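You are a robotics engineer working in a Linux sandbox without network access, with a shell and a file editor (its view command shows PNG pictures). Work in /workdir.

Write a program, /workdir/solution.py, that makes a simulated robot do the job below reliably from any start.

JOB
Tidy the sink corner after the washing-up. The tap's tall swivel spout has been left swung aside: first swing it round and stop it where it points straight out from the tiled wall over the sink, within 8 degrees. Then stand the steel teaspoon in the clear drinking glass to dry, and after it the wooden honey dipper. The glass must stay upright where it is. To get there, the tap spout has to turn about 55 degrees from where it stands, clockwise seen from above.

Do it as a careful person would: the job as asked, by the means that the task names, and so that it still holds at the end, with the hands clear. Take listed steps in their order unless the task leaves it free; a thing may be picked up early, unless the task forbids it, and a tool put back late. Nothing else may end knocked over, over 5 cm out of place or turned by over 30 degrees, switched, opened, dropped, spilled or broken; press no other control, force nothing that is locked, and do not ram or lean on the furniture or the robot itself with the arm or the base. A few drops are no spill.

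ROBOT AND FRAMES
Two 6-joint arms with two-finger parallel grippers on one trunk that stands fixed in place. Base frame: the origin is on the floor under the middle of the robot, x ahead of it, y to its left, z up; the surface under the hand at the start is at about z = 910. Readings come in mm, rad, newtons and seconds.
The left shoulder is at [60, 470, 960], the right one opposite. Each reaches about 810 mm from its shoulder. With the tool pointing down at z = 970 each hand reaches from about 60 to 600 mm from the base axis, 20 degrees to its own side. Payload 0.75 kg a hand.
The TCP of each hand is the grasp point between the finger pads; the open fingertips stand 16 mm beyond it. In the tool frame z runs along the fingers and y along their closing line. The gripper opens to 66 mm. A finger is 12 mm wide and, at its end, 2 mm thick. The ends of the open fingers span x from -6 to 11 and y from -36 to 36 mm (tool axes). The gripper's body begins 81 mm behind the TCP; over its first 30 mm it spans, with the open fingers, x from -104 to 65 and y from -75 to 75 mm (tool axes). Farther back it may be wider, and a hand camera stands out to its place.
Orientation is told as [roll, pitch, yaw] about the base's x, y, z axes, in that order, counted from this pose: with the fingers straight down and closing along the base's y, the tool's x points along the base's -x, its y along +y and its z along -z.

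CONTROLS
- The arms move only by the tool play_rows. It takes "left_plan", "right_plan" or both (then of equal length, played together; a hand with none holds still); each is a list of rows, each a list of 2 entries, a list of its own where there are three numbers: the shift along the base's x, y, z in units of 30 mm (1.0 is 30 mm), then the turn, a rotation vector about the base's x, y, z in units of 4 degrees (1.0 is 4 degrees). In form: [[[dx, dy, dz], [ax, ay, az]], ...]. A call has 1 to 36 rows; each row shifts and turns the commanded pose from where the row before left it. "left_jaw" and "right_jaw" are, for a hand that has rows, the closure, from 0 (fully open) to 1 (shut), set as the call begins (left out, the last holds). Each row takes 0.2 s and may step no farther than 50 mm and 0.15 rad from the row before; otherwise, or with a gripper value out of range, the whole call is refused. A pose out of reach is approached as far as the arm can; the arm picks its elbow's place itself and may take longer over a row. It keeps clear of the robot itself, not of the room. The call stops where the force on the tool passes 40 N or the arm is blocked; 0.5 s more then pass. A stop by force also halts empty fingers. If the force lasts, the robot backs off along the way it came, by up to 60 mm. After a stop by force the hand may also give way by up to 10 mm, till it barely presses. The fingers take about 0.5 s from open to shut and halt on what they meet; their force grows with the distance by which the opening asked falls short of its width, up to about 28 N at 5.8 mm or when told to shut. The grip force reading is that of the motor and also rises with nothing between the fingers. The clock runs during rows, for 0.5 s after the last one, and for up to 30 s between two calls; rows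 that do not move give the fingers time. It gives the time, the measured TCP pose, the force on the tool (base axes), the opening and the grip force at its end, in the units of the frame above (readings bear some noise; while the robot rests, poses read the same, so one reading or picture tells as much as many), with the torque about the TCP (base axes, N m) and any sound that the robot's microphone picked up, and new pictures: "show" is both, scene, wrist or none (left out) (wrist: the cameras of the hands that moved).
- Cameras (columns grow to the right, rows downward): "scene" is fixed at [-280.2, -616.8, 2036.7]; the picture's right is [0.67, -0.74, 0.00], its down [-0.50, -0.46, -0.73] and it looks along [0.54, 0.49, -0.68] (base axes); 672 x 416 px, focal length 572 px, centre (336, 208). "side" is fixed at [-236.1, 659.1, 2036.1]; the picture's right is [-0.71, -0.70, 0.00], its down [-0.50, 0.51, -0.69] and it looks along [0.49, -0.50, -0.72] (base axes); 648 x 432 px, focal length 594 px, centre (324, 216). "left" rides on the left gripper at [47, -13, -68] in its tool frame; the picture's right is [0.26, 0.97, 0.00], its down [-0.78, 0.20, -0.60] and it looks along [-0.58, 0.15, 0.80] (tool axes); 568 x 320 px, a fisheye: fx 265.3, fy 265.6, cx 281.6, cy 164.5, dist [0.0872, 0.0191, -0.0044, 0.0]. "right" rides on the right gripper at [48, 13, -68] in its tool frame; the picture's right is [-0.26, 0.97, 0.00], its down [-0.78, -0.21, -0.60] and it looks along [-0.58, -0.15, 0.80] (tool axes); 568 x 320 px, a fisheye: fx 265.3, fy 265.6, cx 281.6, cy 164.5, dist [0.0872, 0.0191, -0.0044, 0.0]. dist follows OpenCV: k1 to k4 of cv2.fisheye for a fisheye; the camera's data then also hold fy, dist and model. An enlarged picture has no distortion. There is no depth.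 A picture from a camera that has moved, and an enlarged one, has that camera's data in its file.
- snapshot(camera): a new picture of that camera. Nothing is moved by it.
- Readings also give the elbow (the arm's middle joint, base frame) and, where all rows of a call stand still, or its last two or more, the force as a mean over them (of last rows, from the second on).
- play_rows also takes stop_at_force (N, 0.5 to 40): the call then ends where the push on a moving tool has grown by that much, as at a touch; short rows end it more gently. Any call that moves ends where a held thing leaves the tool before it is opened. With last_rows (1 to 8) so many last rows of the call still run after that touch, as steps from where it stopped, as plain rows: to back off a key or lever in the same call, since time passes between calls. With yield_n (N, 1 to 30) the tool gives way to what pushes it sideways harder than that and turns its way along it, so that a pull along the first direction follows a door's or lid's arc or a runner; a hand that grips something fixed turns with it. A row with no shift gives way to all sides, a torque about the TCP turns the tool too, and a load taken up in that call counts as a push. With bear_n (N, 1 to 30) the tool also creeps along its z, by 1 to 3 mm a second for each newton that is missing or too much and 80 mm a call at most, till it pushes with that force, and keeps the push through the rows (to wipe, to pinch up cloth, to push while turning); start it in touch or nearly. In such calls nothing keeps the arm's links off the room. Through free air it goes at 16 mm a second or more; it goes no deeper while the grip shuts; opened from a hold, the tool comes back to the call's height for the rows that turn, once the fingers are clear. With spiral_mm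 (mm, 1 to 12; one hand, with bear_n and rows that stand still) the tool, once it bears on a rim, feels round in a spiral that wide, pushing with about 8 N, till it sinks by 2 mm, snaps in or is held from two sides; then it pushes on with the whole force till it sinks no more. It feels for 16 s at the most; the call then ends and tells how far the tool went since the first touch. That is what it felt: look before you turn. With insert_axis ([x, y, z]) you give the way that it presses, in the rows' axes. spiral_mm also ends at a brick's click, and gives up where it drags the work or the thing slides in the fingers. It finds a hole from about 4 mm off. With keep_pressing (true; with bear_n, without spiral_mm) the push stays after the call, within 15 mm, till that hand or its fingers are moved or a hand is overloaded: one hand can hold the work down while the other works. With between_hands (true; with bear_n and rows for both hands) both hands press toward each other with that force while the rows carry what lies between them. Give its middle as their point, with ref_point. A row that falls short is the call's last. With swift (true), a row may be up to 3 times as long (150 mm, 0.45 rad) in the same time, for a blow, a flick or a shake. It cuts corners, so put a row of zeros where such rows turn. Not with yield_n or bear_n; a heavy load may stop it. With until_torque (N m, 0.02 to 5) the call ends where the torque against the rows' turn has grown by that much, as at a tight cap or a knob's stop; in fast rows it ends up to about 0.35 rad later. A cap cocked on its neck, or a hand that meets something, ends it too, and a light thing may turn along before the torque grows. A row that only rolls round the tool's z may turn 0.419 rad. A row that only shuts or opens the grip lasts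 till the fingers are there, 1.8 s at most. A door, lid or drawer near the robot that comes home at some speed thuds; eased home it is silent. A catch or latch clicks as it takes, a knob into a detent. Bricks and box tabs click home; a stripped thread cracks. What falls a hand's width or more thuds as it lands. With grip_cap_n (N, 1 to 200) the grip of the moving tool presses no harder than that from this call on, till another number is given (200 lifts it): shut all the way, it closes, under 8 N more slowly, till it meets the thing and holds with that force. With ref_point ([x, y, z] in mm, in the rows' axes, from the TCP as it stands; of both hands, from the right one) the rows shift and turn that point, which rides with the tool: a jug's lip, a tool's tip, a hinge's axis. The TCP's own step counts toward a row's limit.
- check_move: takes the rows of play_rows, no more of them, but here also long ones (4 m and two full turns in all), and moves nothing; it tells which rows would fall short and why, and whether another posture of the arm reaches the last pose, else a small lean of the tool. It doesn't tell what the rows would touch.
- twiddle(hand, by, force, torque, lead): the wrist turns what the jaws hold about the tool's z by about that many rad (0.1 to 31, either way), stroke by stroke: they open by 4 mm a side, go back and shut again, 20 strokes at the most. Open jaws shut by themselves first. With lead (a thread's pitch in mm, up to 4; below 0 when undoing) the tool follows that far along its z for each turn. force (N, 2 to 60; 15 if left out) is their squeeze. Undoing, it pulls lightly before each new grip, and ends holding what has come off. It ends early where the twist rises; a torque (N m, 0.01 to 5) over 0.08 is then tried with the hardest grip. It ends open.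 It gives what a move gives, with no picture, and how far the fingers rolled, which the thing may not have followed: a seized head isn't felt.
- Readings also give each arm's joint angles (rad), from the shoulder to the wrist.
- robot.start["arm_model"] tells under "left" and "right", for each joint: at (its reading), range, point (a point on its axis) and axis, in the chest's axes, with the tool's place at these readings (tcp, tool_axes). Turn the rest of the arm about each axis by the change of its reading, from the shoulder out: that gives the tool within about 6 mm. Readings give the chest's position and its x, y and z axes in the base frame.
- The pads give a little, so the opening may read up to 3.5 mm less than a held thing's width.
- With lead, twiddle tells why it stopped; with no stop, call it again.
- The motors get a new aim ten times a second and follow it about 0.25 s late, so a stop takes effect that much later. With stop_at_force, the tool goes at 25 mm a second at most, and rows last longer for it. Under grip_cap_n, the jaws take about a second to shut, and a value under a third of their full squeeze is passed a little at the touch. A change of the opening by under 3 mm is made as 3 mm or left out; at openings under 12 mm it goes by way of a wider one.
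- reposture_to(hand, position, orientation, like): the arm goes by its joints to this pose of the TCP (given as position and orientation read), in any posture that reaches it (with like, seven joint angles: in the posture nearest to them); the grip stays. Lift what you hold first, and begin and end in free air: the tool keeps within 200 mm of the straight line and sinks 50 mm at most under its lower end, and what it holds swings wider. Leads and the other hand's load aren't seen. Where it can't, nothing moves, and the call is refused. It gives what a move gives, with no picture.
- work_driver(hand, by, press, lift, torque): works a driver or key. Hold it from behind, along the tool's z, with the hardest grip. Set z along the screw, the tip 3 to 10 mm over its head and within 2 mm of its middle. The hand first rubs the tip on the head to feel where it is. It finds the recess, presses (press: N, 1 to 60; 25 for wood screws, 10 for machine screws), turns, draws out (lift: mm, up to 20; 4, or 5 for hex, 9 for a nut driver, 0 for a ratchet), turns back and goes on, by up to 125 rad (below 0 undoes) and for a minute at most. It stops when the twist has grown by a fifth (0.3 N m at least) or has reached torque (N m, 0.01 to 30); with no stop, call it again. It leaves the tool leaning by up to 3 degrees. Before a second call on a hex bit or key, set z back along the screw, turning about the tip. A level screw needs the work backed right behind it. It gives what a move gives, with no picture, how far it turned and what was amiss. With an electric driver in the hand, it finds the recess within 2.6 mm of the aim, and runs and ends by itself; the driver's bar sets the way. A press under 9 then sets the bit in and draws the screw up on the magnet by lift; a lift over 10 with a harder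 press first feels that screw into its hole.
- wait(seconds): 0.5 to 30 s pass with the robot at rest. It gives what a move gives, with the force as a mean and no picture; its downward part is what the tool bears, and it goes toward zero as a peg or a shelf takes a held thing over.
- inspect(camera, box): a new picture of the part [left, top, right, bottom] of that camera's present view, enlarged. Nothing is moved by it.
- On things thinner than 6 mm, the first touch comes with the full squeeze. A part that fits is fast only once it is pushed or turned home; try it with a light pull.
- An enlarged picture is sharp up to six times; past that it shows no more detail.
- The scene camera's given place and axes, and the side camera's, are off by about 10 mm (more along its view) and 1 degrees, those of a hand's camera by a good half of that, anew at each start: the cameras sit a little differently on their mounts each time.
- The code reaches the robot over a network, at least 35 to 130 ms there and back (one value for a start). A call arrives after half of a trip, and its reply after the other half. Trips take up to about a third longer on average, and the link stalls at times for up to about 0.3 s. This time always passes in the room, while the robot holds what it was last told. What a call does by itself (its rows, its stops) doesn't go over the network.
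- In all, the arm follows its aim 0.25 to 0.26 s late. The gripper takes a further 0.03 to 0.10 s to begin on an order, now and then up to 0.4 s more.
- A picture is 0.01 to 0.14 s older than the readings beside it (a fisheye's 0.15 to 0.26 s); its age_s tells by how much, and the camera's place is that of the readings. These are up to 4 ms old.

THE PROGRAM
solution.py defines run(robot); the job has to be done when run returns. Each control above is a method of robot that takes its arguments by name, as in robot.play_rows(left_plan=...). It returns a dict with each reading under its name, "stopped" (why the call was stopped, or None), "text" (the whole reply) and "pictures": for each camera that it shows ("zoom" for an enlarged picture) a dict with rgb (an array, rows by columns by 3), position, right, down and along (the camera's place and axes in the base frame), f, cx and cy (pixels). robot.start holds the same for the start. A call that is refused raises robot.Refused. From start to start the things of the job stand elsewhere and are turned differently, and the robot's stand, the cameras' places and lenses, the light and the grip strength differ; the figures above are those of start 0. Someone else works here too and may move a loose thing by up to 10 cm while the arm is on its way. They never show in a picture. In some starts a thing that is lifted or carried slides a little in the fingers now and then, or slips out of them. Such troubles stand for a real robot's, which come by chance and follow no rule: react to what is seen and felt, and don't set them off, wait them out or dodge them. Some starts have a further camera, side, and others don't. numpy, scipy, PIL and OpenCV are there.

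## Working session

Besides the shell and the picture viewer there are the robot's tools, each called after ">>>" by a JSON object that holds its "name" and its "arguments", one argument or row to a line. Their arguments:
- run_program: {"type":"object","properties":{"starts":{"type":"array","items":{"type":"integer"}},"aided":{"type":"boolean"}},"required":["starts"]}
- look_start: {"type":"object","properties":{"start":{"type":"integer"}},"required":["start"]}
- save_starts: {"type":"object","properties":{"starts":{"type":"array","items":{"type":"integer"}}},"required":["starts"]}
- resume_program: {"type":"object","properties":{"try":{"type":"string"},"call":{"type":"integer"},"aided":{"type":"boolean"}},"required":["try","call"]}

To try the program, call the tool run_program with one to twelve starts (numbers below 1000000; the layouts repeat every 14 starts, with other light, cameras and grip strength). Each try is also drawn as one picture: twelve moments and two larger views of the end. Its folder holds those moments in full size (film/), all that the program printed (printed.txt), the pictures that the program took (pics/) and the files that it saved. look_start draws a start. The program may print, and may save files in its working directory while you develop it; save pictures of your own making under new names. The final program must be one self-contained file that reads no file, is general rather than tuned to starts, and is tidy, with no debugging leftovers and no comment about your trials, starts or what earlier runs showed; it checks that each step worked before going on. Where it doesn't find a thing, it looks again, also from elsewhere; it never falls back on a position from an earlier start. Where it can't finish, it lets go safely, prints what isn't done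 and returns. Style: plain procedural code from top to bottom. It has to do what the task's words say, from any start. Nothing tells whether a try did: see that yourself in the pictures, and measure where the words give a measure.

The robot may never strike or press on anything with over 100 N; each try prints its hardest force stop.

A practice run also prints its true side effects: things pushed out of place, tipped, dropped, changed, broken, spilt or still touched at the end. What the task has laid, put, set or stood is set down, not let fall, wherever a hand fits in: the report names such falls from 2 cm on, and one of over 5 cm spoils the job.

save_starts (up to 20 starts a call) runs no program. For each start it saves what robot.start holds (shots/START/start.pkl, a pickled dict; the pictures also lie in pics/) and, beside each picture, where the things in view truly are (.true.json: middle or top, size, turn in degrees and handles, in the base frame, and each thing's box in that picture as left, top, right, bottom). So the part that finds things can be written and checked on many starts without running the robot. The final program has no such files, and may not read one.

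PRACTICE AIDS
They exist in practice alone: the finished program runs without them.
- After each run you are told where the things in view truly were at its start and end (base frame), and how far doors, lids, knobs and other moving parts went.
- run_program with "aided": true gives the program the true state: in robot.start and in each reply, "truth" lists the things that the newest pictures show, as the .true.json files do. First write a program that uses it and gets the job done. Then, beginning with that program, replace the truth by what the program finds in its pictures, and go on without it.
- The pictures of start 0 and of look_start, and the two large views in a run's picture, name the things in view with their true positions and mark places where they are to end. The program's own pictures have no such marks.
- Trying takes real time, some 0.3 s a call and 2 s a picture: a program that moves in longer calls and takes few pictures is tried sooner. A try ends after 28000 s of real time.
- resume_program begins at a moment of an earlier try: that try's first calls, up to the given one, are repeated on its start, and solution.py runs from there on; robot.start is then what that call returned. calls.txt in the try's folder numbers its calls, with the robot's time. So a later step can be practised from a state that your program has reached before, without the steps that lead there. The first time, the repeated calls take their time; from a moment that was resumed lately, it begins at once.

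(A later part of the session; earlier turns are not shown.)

>>> {"name": "run_program", "arguments": {
  "starts": [1,2,3,4,5,6,8,9,11,12,13],
  "aided": true
}}

```text
start 1: the program ran to its end; ended at 154 s after 127 calls; force stops 0; side effects: none; picture: runs/006_start1/film.png
truly, at the start (base frame, mm): tap spout middle [733.0, 281.0, 1182.0], turned to 55.0 degrees (shut 0.0, open 60.0); teaspoon middle [264.0, 28.0, 917.0], turned -81.0 degrees; tumbler middle [358.0, 22.0, 956.0], turned 50.0 degrees; honey dipper middle [368.0, -120.0, 922.0], turned -158.0 degrees; tea towel middle [488.0, -373.0, 913.0], its own corners [[313.0, -271.0, 911.0], [316.0, -276.0, 913.0], [322.0, -274.0, 914.0], [327.0, -274.0, 916.0]], 27% lying open; mini oven temperature dial middle [411.0, 784.0, 1102.0], turned to 0.0 degrees (shut 0.0, open 270.0); mini oven timer dial middle [411.0, 784.0, 1004.0], turned to 0.0 degrees (shut 0.0, open 270.0)
truly, at the end (base frame, mm): tap spout middle [700.0, 347.0, 1182.0], turned to -1.5 degrees (shut 0.0, open 60.0); teaspoon middle [372.0, 20.0, 978.0], turned 149.0 degrees; tumbler middle [357.0, 21.0, 956.0], turned 50.0 degrees; honey dipper middle [368.0, 4.0, 983.0], turned 174.0 degrees; tea towel middle [488.0, -373.0, 913.0], its own corners [[313.0, -271.0, 911.0], [316.0, -276.0, 913.0], [322.0, -274.0, 914.0], [327.0, -274.0, 916.0]], 27% lying open
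truly, parts that move: tap spout turns from 0 (shut) to 60 (open) degrees: 55 at the start, -1.5 to 55 on the way, -1.5 at the end; mini oven temperature dial turns from 0 (shut) to 270 (open) degrees: 0 at the start, 0 to 0 on the way, 0 at the end; mini oven timer dial turns from 0 (shut) to 270 (open) degrees: 0 at the start, 0 to 0 on the way, 0 at the end; tap lever turns from 0 (shut) to 40 (open) degrees: 0 at the start, 0 to 0 on the way, 0 at the end; washing-up liquid pump slides from 0 (shut) to 13 (open) mm: -0 at the start, -0 to -0 on the way, -0 at the end

start 2: the program ran to its end; ended at 51 s after 52 calls; force stops 0; side effects: none; picture: runs/006_start2/film.png
truly, at the start (base frame, mm): tap spout middle [733.0, 281.0, 1182.0], turned to 55.0 degrees (shut 0.0, open 60.0); teaspoon middle [269.0, -125.0, 917.0], turned 54.0 degrees; tumbler middle [271.0, 40.0, 956.0], turned 125.0 degrees; honey dipper middle [428.0, -113.0, 922.0], turned -87.0 degrees; tea towel middle [488.0, -373.0, 913.0], its own corners [[313.0, -271.0, 911.0], [316.0, -276.0, 913.0], [322.0, -274.0, 914.0], [327.0, -274.0, 916.0]], 27% lying open; mini oven timer dial middle [411.0, 784.0, 1004.0], turned to 0.0 degrees (shut 0.0, open 270.0)
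truly, at the end (base frame, mm): tap spout middle [700.0, 348.0, 1182.0], turned to -2.2 degrees (shut 0.0, open 60.0); teaspoon middle [266.0, -132.0, 917.0], turned 53.0 degrees; tumbler middle [271.0, 40.0, 956.0], turned 125.0 degrees; honey dipper middle [428.0, -113.0, 922.0], turned -87.0 degrees; tea towel middle [488.0, -373.0, 913.0], its own corners [[313.0, -271.0, 911.0], [316.0, -276.0, 913.0], [322.0, -274.0, 914.0], [327.0, -274.0, 916.0]], 27% lying open
truly, parts that move: tap spout turns from 0 (shut) to 60 (open) degrees: 55 at the start, -2.2 to 55.1 on the way, -2.2 at the end; mini oven timer dial turns from 0 (shut) to 270 (open) degrees: 0 at the start, 0 to 0 on the way, 0 at the end; tap lever turns from 0 (shut) to 40 (open) degrees: 0 at the start, 0 to 0 on the way, 0 at the end; washing-up liquid pump slides from 0 (shut) to 13 (open) mm: -0 at the start, -0 to -0 on the way, -0 at the end; sink unit cupboard door turns from 0 (shut) to 94 (open) degrees: 0 at the start, 0 to 0 on the way, 0 at the end

start 3: the program ran to its end; ended at 154 s after 128 calls; force stops 0; side effects: none; picture: runs/006_start3/film.png
truly, at the start (base frame, mm): tap spout middle [733.0, 281.0, 1182.0], turned to 55.0 degrees (shut 0.0, open 60.0); teaspoon middle [349.0, -45.0, 917.0], turned 60.0 degrees; tumbler middle [537.0, 11.0, 956.0], turned 170.0 degrees; honey dipper middle [469.0, -142.0, 922.0], turned -53.0 degrees; tea towel middle [488.0, -373.0, 913.0], its own corners [[313.0, -271.0, 911.0], [316.0, -276.0, 913.0], [322.0, -274.0, 914.0], [327.0, -274.0, 916.0]], 27% lying open; mini oven temperature dial middle [411.0, 784.0, 1102.0], turned to 0.0 degrees (shut 0.0, open 270.0); mini oven timer dial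 middle [411.0, 784.0, 1004.0], turned to 0.0 degrees (shut 0.0, open 270.0)
truly, at the end (base frame, mm): tap spout middle [700.0, 347.0, 1182.0], turned to -1.5 degrees (shut 0.0, open 60.0); teaspoon middle [548.0, 7.0, 978.0], turned -161.0 degrees; tumbler middle [537.0, -1.0, 956.0], turned 171.0 degrees; honey dipper middle [557.0, -2.0, 984.0], turned -136.0 degrees; tea towel middle [488.0, -373.0, 913.0], its own corners [[313.0, -271.0, 911.0], [316.0, -276.0, 913.0], [322.0, -274.0, 914.0], [327.0, -274.0, 916.0]], 27% lying open; mini oven timer dial middle [411.0, 784.0, 1004.0], turned to 0.0 degrees (shut 0.0, open 270.0)
truly, parts that move: tap spout turns from 0 (shut) to 60 (open) degrees: 55 at the start, -1.5 to 55 on the way, -1.5 at the end; mini oven temperature dial turns from 0 (shut) to 270 (open) degrees: 0 at the start, 0 to 0 on the way, 0 at the end; mini oven timer dial turns from 0 (shut) to 270 (open) degrees: 0 at the start, 0 to 0 on the way, 0 at the end; tap lever turns from 0 (shut) to 40 (open) degrees: 0 at the start, 0 to 0 on the way, 0 at the end; washing-up liquid pump slides from 0 (shut) to 13 (open) mm: -0 at the start, -0 to -0 on the way, -0 at the end

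start 4: the program ran to its end; ended at 148 s after 131 calls; force stops 0; side effects: none; picture: runs/006_start4/film.png
truly, at the start (base frame, mm): tap spout middle [733.0, 281.0, 1182.0], turned to 55.0 degrees (shut 0.0, open 60.0); teaspoon middle [433.0, -148.0, 917.0], turned 12.0 degrees; tumbler middle [590.0, 12.0, 956.0], turned -42.0 degrees; honey dipper middle [632.0, -191.0, 922.0], turned -22.0 degrees; tea towel middle [488.0, -373.0, 913.0], its own corners [[313.0, -271.0, 911.0], [316.0, -276.0, 913.0], [322.0, -274.0, 914.0], [327.0, -274.0, 916.0]], 27% lying open; mini oven temperature dial middle [411.0, 784.0, 1102.0], turned to 0.0 degrees (shut 0.0, open 270.0); mini oven timer dial middle [411.0, 784.0, 1004.0], turned to 0.0 degrees (shut 0.0, open 270.0)
truly, at the end (base frame, mm): tap spout middle [700.0, 343.0, 1182.0], turned to 1.6 degrees (shut 0.0, open 60.0); teaspoon middle [605.0, 21.0, 979.0], turned -115.0 degrees; tumbler middle [590.0, 12.0, 956.0], turned -42.0 degrees; honey dipper middle [565.0, -8.0, 988.0], turned 75.0 degrees; tea towel middle [488.0, -373.0, 913.0], its own corners [[313.0, -271.0, 911.0], [316.0, -276.0, 913.0], [322.0, -274.0, 914.0], [327.0, -274.0, 916.0]], 27% lying open; mini oven temperature dial middle [411.0, 784.0, 1102.0], turned to 0.0 degrees (shut 0.0, open 270.0); mini oven timer dial middle [411.0, 784.0, 1004.0], turned to 0.0 degrees (shut 0.0, open 270.0)
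truly, parts that move: tap spout turns from 0 (shut) to 60 (open) degrees: 55 at the start, 1.6 to 55.3 on the way, 1.6 at the end; mini oven temperature dial turns from 0 (shut) to 270 (open) degrees: 0 at the start, 0 to 0 on the way, 0 at the end; mini oven timer dial turns from 0 (shut) to 270 (open) degrees: 0 at the start, 0 to 0 on the way, 0 at the end; tap lever turns from 0 (shut) to 40 (open) degrees: 0 at the start, 0 to 0 on the way, 0 at the end; washing-up liquid pump slides from 0 (shut) to 13 (open) mm: -0 at the start, -0 to -0 on the way, -0 at the end; sink unit cupboard door turns from 0 (shut) to 94 (open) degrees: 0 at the start, 0 to 0 on the way, 0 at the end

start 5: the program ran to its end; ended at 162 s after 131 calls; force stops 0; side effects: none; picture: runs/006_start5/film.png
truly, at the start (base frame, mm): tap spout middle [733.0, 281.0, 1182.0], turned to 55.0 degrees (shut 0.0, open 60.0); teaspoon middle [307.0, -153.0, 917.0], turned -40.0 degrees; tumbler middle [548.0, -1.0, 956.0], turned -61.0 degrees; honey dipper middle [512.0, -223.0, 922.0], turned 176.0 degrees; tea towel middle [488.0, -373.0, 913.0], its own corners [[313.0, -271.0, 911.0], [316.0, -276.0, 913.0], [322.0, -274.0, 914.0], [327.0, -274.0, 916.0]], 27% lying open; mini oven temperature dial middle [411.0, 784.0, 1102.0], turned to 0.0 degrees (shut 0.0, open 270.0); mini oven timer dial middle [411.0, 784.0, 1004.0], turned to 0.0 degrees (shut 0.0, open 270.0)
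truly, at the end (base frame, mm): tap spout middle [700.0, 341.0, 1182.0], turned to 2.8 degrees (shut 0.0, open 60.0); teaspoon middle [542.0, 19.0, 980.0], turned -116.0 degrees; tumbler middle [548.0, -1.0, 956.0], turned -61.0 degrees; honey dipper middle [558.0, 12.0, 983.0], turned -96.0 degrees; tea towel middle [488.0, -373.0, 913.0], its own corners [[313.0, -271.0, 911.0], [316.0, -276.0, 913.0], [322.0, -274.0, 914.0], [327.0, -274.0, 916.0]], 27% lying open; mini oven temperature dial middle [411.0, 784.0, 1102.0], turned to 0.0 degrees (shut 0.0, open 270.0); mini oven timer dial middle [411.0, 784.0, 1004.0], turned to 0.0 degrees (shut 0.0, open 270.0)
truly, parts that move: tap spout turns from 0 (shut) to 60 (open) degrees: 55 at the start, 2.8 to 55.6 on the way, 2.8 at the end; mini oven temperature dial turns from 0 (shut) to 270 (open) degrees: 0 at the start, 0 to 0 on the way, 0 at the end; mini oven timer dial turns from 0 (shut) to 270 (open) degrees: 0 at the start, 0 to 0 on the way, 0 at the end; tap lever turns from 0 (shut) to 40 (open) degrees: 0 at the start, 0 to 0 on the way, 0 at the end; washing-up liquid pump slides from 0 (shut) to 13 (open) mm: -0 at the start, -0 to -0 on the way, -0 at the end; sink unit cupboard door turns from 0 (shut) to 94 (open) degrees: 0 at the start, 0 to 0 on the way, 0 at the end

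start 6: the program ran to its end; ended at 152 s after 130 calls; force stops 0; side effects: none; picture: runs/006_start6/film.png
truly, at the start (base frame, mm): tap spout middle [733.0, 281.0, 1182.0], turned to 55.0 degrees (shut 0.0, open 60.0); teaspoon middle [314.0, -37.0, 917.0], turned -123.0 degrees; tumbler middle [569.0, 3.0, 956.0], turned -81.0 degrees; honey dipper middle [474.0, -196.0, 922.0], turned 6.0 degrees; tea towel middle [488.0, -373.0, 913.0], its own corners [[313.0, -271.0, 911.0], [316.0, -276.0, 913.0], [322.0, -274.0, 914.0], [327.0, -274.0, 916.0]], 27% lying open; mini oven temperature dial middle [411.0, 784.0, 1102.0], turned to 0.0 degrees (shut 0.0, open 270.0); mini oven timer dial middle [411.0, 784.0, 1004.0], turned to 0.0 degrees (shut 0.0, open 270.0)
truly, at the end (base frame, mm): tap spout middle [700.0, 344.0, 1182.0], turned to 0.9 degrees (shut 0.0, open 60.0); teaspoon middle [278.0, -101.0, 917.0], turned -122.0 degrees; tumbler middle [569.0, 3.0, 956.0], turned -81.0 degrees; honey dipper middle [559.0, 16.0, 983.0], turned -61.0 degrees; tea towel middle [488.0, -373.0, 913.0], its own corners [[313.0, -271.0, 911.0], [316.0, -276.0, 913.0], [322.0, -274.0, 914.0], [327.0, -274.0, 916.0]], 27% lying open; mini oven temperature dial middle [411.0, 784.0, 1102.0], turned to 0.0 degrees (shut 0.0, open 270.0); mini oven timer dial middle [411.0, 784.0, 1004.0], turned to 0.0 degrees (shut 0.0, open 270.0)
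truly, parts that move: tap spout turns from 0 (shut) to 60 (open) degrees: 55 at the start, 0.9 to 55 on the way, 0.9 at the end; mini oven temperature dial turns from 0 (shut) to 270 (open) degrees: 0 at the start, 0 to 0 on the way, 0 at the end; mini oven timer dial turns from 0 (shut) to 270 (open) degrees: 0 at the start, 0 to 0 on the way, 0 at the end; tap lever turns from 0 (shut) to 40 (open) degrees: 0 at the start, 0 to 0 on the way, 0 at the end; washing-up liquid pump slides from 0 (shut) to 13 (open) mm: -0 at the start, -0 to -0 on the way, -0 at the end

start 8: the program ran to its end; ended at 68 s after 63 calls; force stops 0; side effects: none; picture: runs/006_start8/film.png
truly, at the start (base frame, mm): tap spout middle [733.0, 231.0, 1182.0], turned to 55.0 degrees (shut 0.0, open 60.0); teaspoon middle [294.0, -25.0, 917.0], turned 6.0 degrees; tumbler middle [455.0, -24.0, 956.0], turned 44.0 degrees; honey dipper middle [399.0, -233.0, 922.0], turned 50.0 degrees; mini oven temperature dial middle [411.0, 733.0, 1102.0], turned to 0.0 degrees (shut 0.0, open 270.0); tea towel middle [488.0, -423.0, 913.0], its own corners [[313.0, -321.0, 911.0], [316.0, -326.0, 913.0], [322.0, -324.0, 914.0], [327.0, -324.0, 916.0]], 27% lying open; mini oven timer dial middle [411.0, 733.0, 1004.0], turned to 0.0 degrees (shut 0.0, open 270.0)
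truly, at the end (base frame, mm): tap spout middle [700.0, 290.0, 1182.0], turned to 3.4 degrees (shut 0.0, open 60.0); teaspoon middle [485.0, -145.0, 915.0], turned 150.0 degrees; tumbler middle [455.0, -24.0, 956.0], turned 44.0 degrees; honey dipper middle [399.0, -233.0, 922.0], turned 50.0 degrees; sponge middle [708.0, -105.0, 926.0]; washing-up liquid pump middle [753.0, -245.0, 1059.0], slid to -0.0 (shut 0.0, open 13.0); washing-up liquid bottle middle [768.0, -245.0, 968.0], turned -90.0 degrees; tea towel middle [488.0, -423.0, 913.0], its own corners [[313.0, -321.0, 911.0], [316.0, -326.0, 913.0], [322.0, -324.0, 914.0], [327.0, -324.0, 916.0]], 27% lying open
truly, parts that move: tap spout turns from 0 (shut) to 60 (open) degrees: 55 at the start, 3.4 to 55.1 on the way, 3.4 at the end; mini oven temperature dial turns from 0 (shut) to 270 (open) degrees: 0 at the start, 0 to 0 on the way, 0 at the end; mini oven timer dial turns from 0 (shut) to 270 (open) degrees: 0 at the start, 0 to 0 on the way, 0 at the end; tap lever turns from 0 (shut) to 40 (open) degrees: 0 at the start, 0 to 0 on the way, 0 at the end; washing-up liquid pump slides from 0 (shut) to 13 (open) mm: -0 at the start, -0 to -0 on the way, -0 at the end

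start 9: the program ran to its end; ended at 58 s after 53 calls; force stops 0; side effects: none; picture: runs/006_start9/film.png
truly, at the start (base frame, mm): tap spout middle [733.0, 281.0, 1182.0], turned to 55.0 degrees (shut 0.0, open 60.0); teaspoon middle [312.0, -31.0, 917.0], turned -163.0 degrees; tumbler middle [503.0, -9.0, 956.0], turned -1.0 degrees; honey dipper middle [395.0, -106.0, 922.0], turned -10.0 degrees; tea towel middle [488.0, -373.0, 913.0], its own corners [[313.0, -271.0, 911.0], [316.0, -276.0, 913.0], [322.0, -274.0, 914.0], [327.0, -274.0, 916.0]], 27% lying open; mini oven temperature dial middle [411.0, 784.0, 1102.0], turned to 0.0 degrees (shut 0.0, open 270.0); mini oven timer dial middle [411.0, 784.0, 1004.0], turned to 0.0 degrees (shut 0.0, open 270.0)
truly, at the end (base frame, mm): tap spout middle [700.0, 350.0, 1182.0], turned to -3.6 degrees (shut 0.0, open 60.0); teaspoon middle [310.0, -31.0, 917.0], turned -161.0 degrees; tumbler middle [503.0, -9.0, 956.0], turned -1.0 degrees; honey dipper middle [395.0, -106.0, 922.0], turned -10.0 degrees; tap lever middle [778.0, 285.0, 982.0], turned to 0.0 degrees (shut 0.0, open 40.0); sponge middle [708.0, -55.0, 926.0]; tea towel middle [488.0, -373.0, 913.0], its own corners [[313.0, -271.0, 911.0], [316.0, -276.0, 913.0], [322.0, -274.0, 914.0], [327.0, -274.0, 916.0]], 27% lying open; washing-up liquid pump middle [753.0, -195.0, 1059.0], slid to -0.0 (shut 0.0, open 13.0); washing-up liquid bottle middle [768.0, -195.0, 968.0], turned -90.0 degrees
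truly, parts that move: tap spout turns from 0 (shut) to 60 (open) degrees: 55 at the start, -3.6 to 55 on the way, -3.6 at the end; mini oven temperature dial turns from 0 (shut) to 270 (open) degrees: 0 at the start, 0 to 0 on the way, 0 at the end; mini oven timer dial turns from 0 (shut) to 270 (open) degrees: 0 at the start, 0 to 0 on the way, 0 at the end; tap lever turns from 0 (shut) to 40 (open) degrees: 0 at the start, 0 to 0 on the way, 0 at the end; washing-up liquid pump slides from 0 (shut) to 13 (open) mm: -0 at the start, -0 to -0 on the way, -0 at the end

start 11: the program ran to its end; ended at 96 s after 88 calls; force stops 1, the hardest at 40 N; side effects: none; picture: runs/006_start11/film.png
truly, at the start (base frame, mm): tap spout middle [733.0, 281.0, 1182.0], turned to 55.0 degrees (shut 0.0, open 60.0); teaspoon middle [369.0, -137.0, 917.0], turned -169.0 degrees; tumbler middle [352.0, 31.0, 956.0], turned 19.0 degrees; honey dipper middle [521.0, -162.0, 922.0], turned -134.0 degrees; tea towel middle [488.0, -373.0, 913.0], its own corners [[313.0, -271.0, 911.0], [316.0, -276.0, 913.0], [322.0, -274.0, 914.0], [327.0, -274.0, 916.0]], 27% lying open; mini oven timer dial middle [411.0, 784.0, 1004.0], turned to 0.0 degrees (shut 0.0, open 270.0)
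truly, at the end (base frame, mm): tap spout middle [700.0, 343.0, 1182.0], turned to 1.1 degrees (shut 0.0, open 60.0); teaspoon middle [362.0, 39.0, 977.0], turned -140.0 degrees; tumbler middle [352.0, 31.0, 956.0], turned 19.0 degrees; honey dipper middle [521.0, -162.0, 922.0], turned -134.0 degrees; sponge middle [708.0, -55.0, 926.0]; washing-up liquid bottle middle [768.0, -195.0, 968.0], turned -90.0 degrees; washing-up liquid pump middle [753.0, -195.0, 1059.0], slid to -0.0 (shut 0.0, open 13.0); tea towel middle [488.0, -373.0, 913.0], its own corners [[313.0, -271.0, 911.0], [316.0, -276.0, 913.0], [322.0, -274.0, 914.0], [327.0, -274.0, 916.0]], 27% lying open; tap lever middle [778.0, 285.0, 982.0], turned to 0.0 degrees (shut 0.0, open 40.0)
truly, parts that move: tap spout turns from 0 (shut) to 60 (open) degrees: 55 at the start, 1.1 to 55 on the way, 1.1 at the end; mini oven timer dial turns from 0 (shut) to 270 (open) degrees: 0 at the start, 0 to 0 on the way, 0 at the end; tap lever turns from 0 (shut) to 40 (open) degrees: 0 at the start, 0 to 0 on the way, 0 at the end; washing-up liquid pump slides from 0 (shut) to 13 (open) mm: -0 at the start, -0 to -0 on the way, -0 at the end

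start 12: the program ran to its end; ended at 87 s after 79 calls; force stops 0; side effects: none; picture: runs/006_start12/film.png
truly, at the start (base frame, mm): tap spout middle [733.0, 281.0, 1182.0], turned to 55.0 degrees (shut 0.0, open 60.0); teaspoon middle [362.0, -90.0, 917.0], turned -177.0 degrees; tumbler middle [507.0, 24.0, 956.0], turned 116.0 degrees; honey dipper middle [548.0, -193.0, 922.0], turned 38.0 degrees; tea towel middle [488.0, -373.0, 913.0], its own corners [[313.0, -271.0, 911.0], [316.0, -276.0, 913.0], [322.0, -274.0, 914.0], [327.0, -274.0, 916.0]], 27% lying open; mini oven temperature dial middle [411.0, 784.0, 1102.0], turned to 0.0 degrees (shut 0.0, open 270.0); mini oven timer dial middle [411.0, 784.0, 1004.0], turned to 0.0 degrees (shut 0.0, open 270.0)
truly, at the end (base frame, mm): tap spout middle [700.0, 349.0, 1182.0], turned to -3.3 degrees (shut 0.0, open 60.0); teaspoon middle [519.0, 20.0, 977.0], turned 164.0 degrees; tumbler middle [507.0, 24.0, 956.0], turned 116.0 degrees; honey dipper middle [548.0, -193.0, 922.0], turned 38.0 degrees; tap lever middle [778.0, 285.0, 982.0], turned to 0.0 degrees (shut 0.0, open 40.0); tea towel middle [488.0, -373.0, 913.0], its own corners [[313.0, -271.0, 911.0], [316.0, -276.0, 913.0], [322.0, -274.0, 914.0], [327.0, -274.0, 916.0]], 27% lying open; sponge middle [708.0, -55.0, 926.0]
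truly, parts that move: tap spout turns from 0 (shut) to 60 (open) degrees: 55 at the start, -3.3 to 55 on the way, -3.3 at the end; mini oven temperature dial turns from 0 (shut) to 270 (open) degrees: 0 at the start, 0 to 0 on the way, 0 at the end; mini oven timer dial turns from 0 (shut) to 270 (open) degrees: 0 at the start, 0 to 0 on the way, 0 at the end; tap lever turns from 0 (shut) to 40 (open) degrees: 0 at the start, 0 to 0 on the way, 0 at the end; washing-up liquid pump slides from 0 (shut) to 13 (open) mm: -0 at the start, -0 to -0 on the way, -0 at the end

start 13: the program ran to its end; ended at 151 s after 127 calls; force stops 0; side effects: none; picture: runs/006_start13/film.png
truly, at the start (base frame, mm): tap spout middle [733.0, 331.0, 1182.0], turned to 55.0 degrees (shut 0.0, open 60.0); teaspoon middle [292.0, -1.0, 917.0], turned -129.0 degrees; tumbler middle [586.0, 61.0, 956.0], turned -44.0 degrees; honey dipper middle [508.0, -103.0, 922.0], turned 108.0 degrees; tea towel middle [488.0, -323.0, 913.0], its own corners [[313.0, -221.0, 911.0], [316.0, -226.0, 913.0], [322.0, -224.0, 914.0], [327.0, -224.0, 916.0]], 27% lying open; mini oven timer dial middle [411.0, 833.0, 1004.0], turned to 0.0 degrees (shut 0.0, open 270.0)
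truly, at the end (base frame, mm): tap spout middle [700.0, 393.0, 1182.0], turned to 1.3 degrees (shut 0.0, open 60.0); teaspoon middle [601.0, 57.0, 980.0], turned 171.0 degrees; tumbler middle [583.0, 61.0, 956.0], turned -42.0 degrees; honey dipper middle [586.0, 77.0, 984.0], turned -138.0 degrees; tea towel middle [488.0, -323.0, 913.0], its own corners [[313.0, -221.0, 911.0], [316.0, -226.0, 913.0], [322.0, -224.0, 914.0], [327.0, -224.0, 916.0]], 27% lying open
truly, parts that move: tap spout turns from 0 (shut) to 60 (open) degrees: 55 at the start, 1.3 to 55.1 on the way, 1.3 at the end; mini oven timer dial turns from 0 (shut) to 270 (open) degrees: 0 at the start, 0 to 0 on the way, 0 at the end; tap lever turns from 0 (shut) to 40 (open) degrees: 0 at the start, 0 to 0 on the way, 0 at the end; washing-up liquid pump slides from 0 (shut) to 13 (open) mm: -0 at the start, -0 to -0 on the way, -0 at the end
```

```bash
cd /workdir && ls && ls runs dev && for d in runs/006_start*; do echo "== $d"; cat $d/notes.txt; done
```

```text
dev
pics
runs
shots
solution.py
start0
tools.py
dev:
base.py
e1.py
e2.py
exp_common.py
move.py
plan.py
t_hull.py
t_ik.py
t_plan.py
t_tap.py
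t_tap2.py
vis0.py

runs:
003_start1
004_start1
005_start0
006_start1
006_start11
006_start12
006_start13
006_start2
006_start3
006_start4
006_start5
006_start6
006_start8
006_start9
== runs/006_start1
tap width 21.6 [5.7 1.8 1.3] [-6.9, 5.4, -0.1]
lag [ 3.2 -4.3 -6.8] [17.9, -8.0, 9.8] 20.2 37.6
lag [ 1.9 -7.  -6.5] [15.3, -5.5, 4.7] 19.9 18.7
lag [ 1.9 -3.4 -5.7] [4.0, -3.6, 0.1] 19.7 -1.4
tap now -1.5
teaspoon left [ 15.  -40.4  24. ] -1.0
touch -2.4489084461376933 [-0.3  0.5 -2.4]
width 7.9 29.7
width 7.7
width 7.7 [-0.2  0.2  2.9]
no top no place from which to watch the glass
held truth [381.0, -4.0, 1098.0] 70 140.0 model [ 381.7    1.5 1089.4]
low truth [365.0, 3.0, 992.0] 69 [924.0, 1061.0] model [368.4  11.6 984.5]
after [369.0, 16.0, 977.0] 54 [916.0, 1039.0] [358.0, 22.0, 956.0]
honey dipper right [-10.   10.8  12. ] -1.0
touch -2.22516493652995 [ 2.   1.  -2.2]
width 7.4 30.3
width 7.4
width 7.4 [ 0.8 -1.6 -1.9]
no top no place from which to watch the glass
held truth [367.0, 18.0, 1084.0] 73 -172.0 model [ 376.1   23.8 1089.8]
low truth [356.0, 9.0, 988.0] 73 [918.0, 1059.0] model [365.5  16.5 995.2]
after [368.0, 4.0, 983.0] 62 [915.0, 1051.0] [357.0, 21.0, 956.0]== runs/006_start11
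tap width 20.3 [ 1.7 -2.1 -0.8] [-1.5, -2.4, 4.1]
lag [ 3.8 -3.  -3.4] [16.0, -8.0, 7.7] 20.2 37.9
lag [ 4.9 -4.7 -5. ] [14.2, -6.2, 3.7] 19.8 20.3
lag [ 4.4 -3.6 -5.6] [10.4, -3.6, 1.9] 19.4 1.2
tap now 1.1
teaspoon right [15.  51.8 24. ] 1.0
touch -3.148908446137625 [ 0.5 -0.5 -3.1]
width 8.2 29.4
width 8.2
width 8.2 [ 0.5  0.3 -0.1]
no top no place from which to watch the glass
held truth [371.0, 54.0, 1091.0] 67 -139.0 model [ 372.3   56.1 1086.3]
low truth [360.0, 39.0, 986.0] 67 [919.0, 1053.0] model [360.2  41.1 981.6]
after [362.0, 39.0, 977.0] 54 [915.0, 1039.0] [352.0, 31.0, 956.0]
honey dipper right [-10.  123.8   6. ] 1.0
TROUBLE the right arm was stopped: stopped in row 1 (right hand): the force on the tool passed its limit at 40 N (the readings are from after the stop); the commanded pose is now the measured one== runs/006_start12
tap width 22.3 [ 2.8 -3.5  1.6] [-14.2, 7.2, 0.2]
lag [ 2.5 -3.5 -4.2] [16.6, -10.4, 7.8] 20.3 36.8
lag [ 2.6 -7.  -5.3] [11.7, -8.6, 3.8] 20.0 18.2
lag [ 4.4  0.5 -5.3] [10.5, -3.0, 2.4] 19.3 -3.2
tap now -3.3
teaspoon right [ 5.  23.9 12. ] -1.0
touch -2.774893883206232 [-0.4  0.2 -2.7]
width 7.7 33.4
width 7.7
width 7.7 [ 0.5  2.1 -6.3]
no top no place from which to watch the glass
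held truth [538.0, 24.0, 1077.0] 78 168.0 model [ 523.8   32.9 1085.4]
low truth [534.0, 16.0, 997.0] 80 [926.0, 1068.0] model [ 514.4   27.9 1000.2]
after [519.0, 20.0, 977.0] 54 [916.0, 1038.0] [507.0, 24.0, 956.0]
TROUBLE the right arm did not get where it was sent== runs/006_start13
tap width 20.5 [3.4 3.9 0.1] [-13.2, 7.5, -0.4]
lag [ 3.8 -3.8 -0.9] [18.1, -5.7, 9.6] 20.2 38.2
lag [ 3.5 -6.2 -1.5] [16.5, -2.8, 5.0] 20.2 20.5
lag [ 1.1 -3.6 -1.5] [7.8, -1.6, 0.9] 20.2 1.3
tap now 1.3
teaspoon left [  5.  -13.9  12. ] -1.0
touch 1.625106116793745 [ 0.9 -1.2  1.7]
width 8.3 33.3
width 8.3
width 7.9 [-0.2 -0.8  0.1]
no top no place from which to watch the glass
held truth [600.0, 53.0, 1092.0] 77 160.0 model [ 603.1   55.9 1091.8]
low truth [592.0, 53.0, 993.0] 77 [923.0, 1063.0] model [594.3  57.1 992.4]
after [598.0, 57.0, 977.0] 54 [917.0, 1038.0] [586.0, 61.0, 956.0]
honey dipper right [15.  29.3 -6. ] -1.0
touch 6.351091553862375 [0.7 1.2 6.5]
width 7.6 33.5
width 7.6
width 7.6 [0.6 0.2 1.5]
no top no place from which to watch the glass
held truth [565.0, 68.0, 1104.0] 94 -28.0 model [ 583.7   59.4 1095.6]
low truth [558.0, 60.0, 996.0] 96 [924.0, 1067.0] model [576.8  45.4 990.1]
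after [586.0, 77.0, 984.0] 57 [918.0, 1049.0] [583.0, 61.0, 956.0]== runs/006_start2
tap width 22.4 [ 5.8  3.7 -1.7] [-4.9, 4.3, 0.3]
lag [ 3.1 -4.4 -3.7] [17.9, -8.8, 8.6] 20.2 37.2
lag [ 2.  -8.6 -2.3] [14.7, -7.0, 4.2] 19.8 18.2
lag [ 2.2 -4.5 -0.8] [8.1, -2.8, 1.0] 19.6 -2.2
tap now -2.2
teaspoon right [15.  83.5 24. ] -1.0
touch 2.1510915538623294 [ 1.7 -0.1  2.2]
width 8.4 21.3
TROUBLE the right arm was stopped: stopped in row 5 (right hand): the held thing left the tool; the commanded pose is now the measured one== runs/006_start3
tap width 20.4 [ 2.8 -3.  -0.3] [-14.0, 6.0, -0.3]
lag [ 3.3 -3.8 -1.8] [15.5, -10.2, 9.6] 20.2 37.5
lag [ 3.5 -5.5 -3. ] [13.4, -6.1, 4.4] 19.7 19.1
lag [ 3.7  0.8 -3.4] [8.0, -4.3, 0.0] 19.4 -1.4
tap now -1.5
teaspoon right [10.  21.2  6. ] -1.0
touch 0.3748350634700728 [-0.3 -0.1  0.4]
width 8.3 21.2
width 8.3
width 8.3 [0.6 0.3 1.4]
no top no place from which to watch the glass
held truth [553.0, 4.0, 1086.0] 83 -155.0 model [ 547.7   15.2 1094.6]
low truth [550.0, -2.0, 991.0] 81 [920.0, 1061.0] model [545.   14.1 998.8]
after [550.0, 14.0, 978.0] 55 [915.0, 1040.0] [537.0, 11.0, 956.0]
honey dipper right [10.  21.2  6. ] 1.0
touch 0.5748350634701183 [-0.4  0.7  0.6]
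width 7.7 20.7
width 7.7
width 7.7 [ 0.6  0.2 -0.9]
no top no place from which to watch the glass
held truth [545.0, 0.0, 1088.0] 79 -158.0 model [ 547.4   15.1 1092.3]
low truth [548.0, -18.0, 990.0] 79 [919.0, 1061.0] model [549.7  -0.5 995.7]
after [557.0, -2.0, 984.0] 66 [915.0, 1054.0] [537.0, -1.0, 956.0]== runs/006_start4
tap width 21.0 [ 5.   4.8 -1.7] [0.1, 2.8, 3.4]
lag [ 2.9 -3.3 -1.2] [19.8, -8.4, 11.1] 20.6 38.1
lag [ 2.2 -7.2 -1.4] [19.5, -3.7, 8.7] 20.6 20.6
lag [ 0.6 -6.8 -1.5] [8.4, -4.2, 2.3] 20.3 1.6
tap now 1.6
teaspoon right [ 5.  66.3  0. ] -1.0
touch -0.07489388320630042 [-0.   1.7  0. ]
width 8.0 33.0
width 8.0
width 8.0 [ 0.9 -0.7  0. ]
no top no place from which to watch the glass
held truth [592.0, 14.0, 1094.0] 89 -105.0 model [ 592.2   14.5 1093.9]
low truth [590.0, 17.0, 996.0] 89 [926.0, 1066.0] model [590.1  15.4 993.6]
after [595.0, 23.0, 977.0] 54 [916.0, 1038.0] [590.0, 12.0, 956.0]
honey dipper right [25.  58.3 -6. ] -1.0
touch 2.985984098710105 [ 0.6 -0.3  3.1]
width 7.3 33.0
width 7.3
width 7.3 [ 0.6 -0.3  1.7]
no top no place from which to watch the glass
held truth [587.0, 4.0, 1093.0] 95 64.0 model [ 588.5    8.6 1095.6]
low truth [570.0, 10.0, 992.0] 95 [921.0, 1063.0] model [572.1  12.5 990.9]
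after [565.0, -8.0, 988.0] 110 [917.0, 1058.0] [590.0, 12.0, 956.0]== runs/006_start5
tap width 20.6 [ 9.1 12.5 -0.7] [1.1, 4.5, 3.9]
lag [ 2.2 -4.3 -1.4] [19.8, -6.0, 9.9] 20.4 38.6
lag [  1.4 -10.6  -0.3] [18.4, -4.4, 5.7] 20.4 21.3
lag [ -2.  -11.    1.5] [12.5, -2.8, 4.7] 20.2 2.8
tap now 2.8
teaspoon right [10.  67.9  6. ] -1.0
touch 0.3748350634700728 [0.7 0.6 0.4]
width 8.2 30.0
width 8.2
width 8.2 [ 3.9 -0.1 -9.6]
no top no place from which to watch the glass
held truth [553.0, 17.0, 1079.0] 85 -112.0 model [ 555.5    8.7 1083.6]
low truth [544.0, 14.0, 991.0] 85 [921.0, 1062.0] model [549.2   4.1 995.2]
after [552.0, 12.0, 978.0] 55 [915.0, 1040.0] [548.0, -1.0, 956.0]
honey dipper right [-5.  67.9 12. ] -1.0
touch 0.6251061167937451 [-0.7 -1.6  0.7]
width 7.5 30.0
width 7.5
width 7.5 [-1.  -0.7  0.3]
no top no place from which to watch the glass
held truth [546.0, 17.0, 1087.0] 76 -110.0 model [ 553.6   15.  1091.9]
low truth [558.0, 9.0, 989.0] 76 [919.0, 1060.0] model [566.8   6.5 993.2]
after [558.0, 12.0, 983.0] 61 [915.0, 1050.0] [548.0, -1.0, 956.0]== runs/006_start6
tap width 20.6 [ 3.2  2.5 -0.1] [-9.2, 7.2, -0.2]
lag [ 4.  -3.8 -3.9] [18.9, -9.6, 10.5] 20.2 38.1
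lag [ 4.2 -5.7 -4.1] [17.4, -6.2, 4.6] 19.9 20.1
lag [ 3.7 -5.  -3.4] [16.2, -4.0, 5.6] 19.5 1.1
tap now 0.9
teaspoon left [  5.  -18.5   6. ] -1.0
touch 0.4251061167936996 [-0.1 -0.8  0.4]
width 0.0 20.5
width 0.0
width 0.0 [ 1.2 -0.4 -1.7]
no top no place from which to watch the glass
held truth [278.0, -101.0, 917.0] 0 -122.0 model [ 580.4   -0.7 1091.5]
low truth [278.0, -101.0, 917.0] 0 [910.0, 924.0] model [573.5   0.9 987.1]
after [278.0, -101.0, 917.0] 0 [910.0, 924.0] [569.0, 3.0, 956.0]
honey dipper right [15.  66.9  0. ] -1.0
touch 1.2510915538623522 [2.4 0.2 1.4]
width 7.6 31.3
width 7.6
width 7.3 [ 1.  -1.   0.3]
no top no place from which to watch the glass
held truth [578.0, -4.0, 1107.0] 94 28.0 model [ 571.6    5.2 1094.3]
low truth [571.0, -19.0, 1003.0] 94 [932.0, 1074.0] model [563.4  -7.1 992.2]
after [548.0, 7.0, 983.0] 80 [914.0, 1052.0] [569.0, 3.0, 956.0]== runs/006_start8
tap width 19.4 [ 3.9  1.5 -0.7] [-18.8, 13.9, -1.5]
lag [ 4.2 -3.2  0. ] [16.4, -9.1, 10.0] 19.4 38.4
lag [ 5.7 -3.6 -0.1] [14.7, -6.5, 5.8] 19.4 21.1
lag [ 3.2 -4.2 -2.5] [14.3, -4.8, 5.1] 19.4 3.5
tap now 3.4
teaspoon right [20.  56.5 18. ] 1.0
touch 0.05481735079717964 [-0.7  0.1  0.1]
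width 7.9 22.9
width 7.9
TROUBLE the right arm was stopped: stopped in row 28 (right hand): the held thing left the tool; the commanded pose is now the measured one== runs/006_start9
tap width 22.9 [ 3.3 -1.8 -1.5] [-1.9, 1.0, 2.5]
lag [ 2.7 -5.8 -3.1] [14.5, -10.3, 7.9] 22.3 37.8
lag [ 2.5 -8.9 -4.3] [11.9, -6.4, 3.8] 20.1 18.1
lag [ 3.8 -0.5 -3.8] [8.8, -2.2, -0.3] 19.5 -3.6
tap now -3.6
teaspoon right [ 0.  14.1 18. ] -1.0
touch -0.2999999999999545 [ 0.4 -0.3 -0.2]
width 8.4 26.0
TROUBLE the right arm was stopped: stopped in row 5 (right hand): the held thing left the tool; the commanded pose is now the measured one
```

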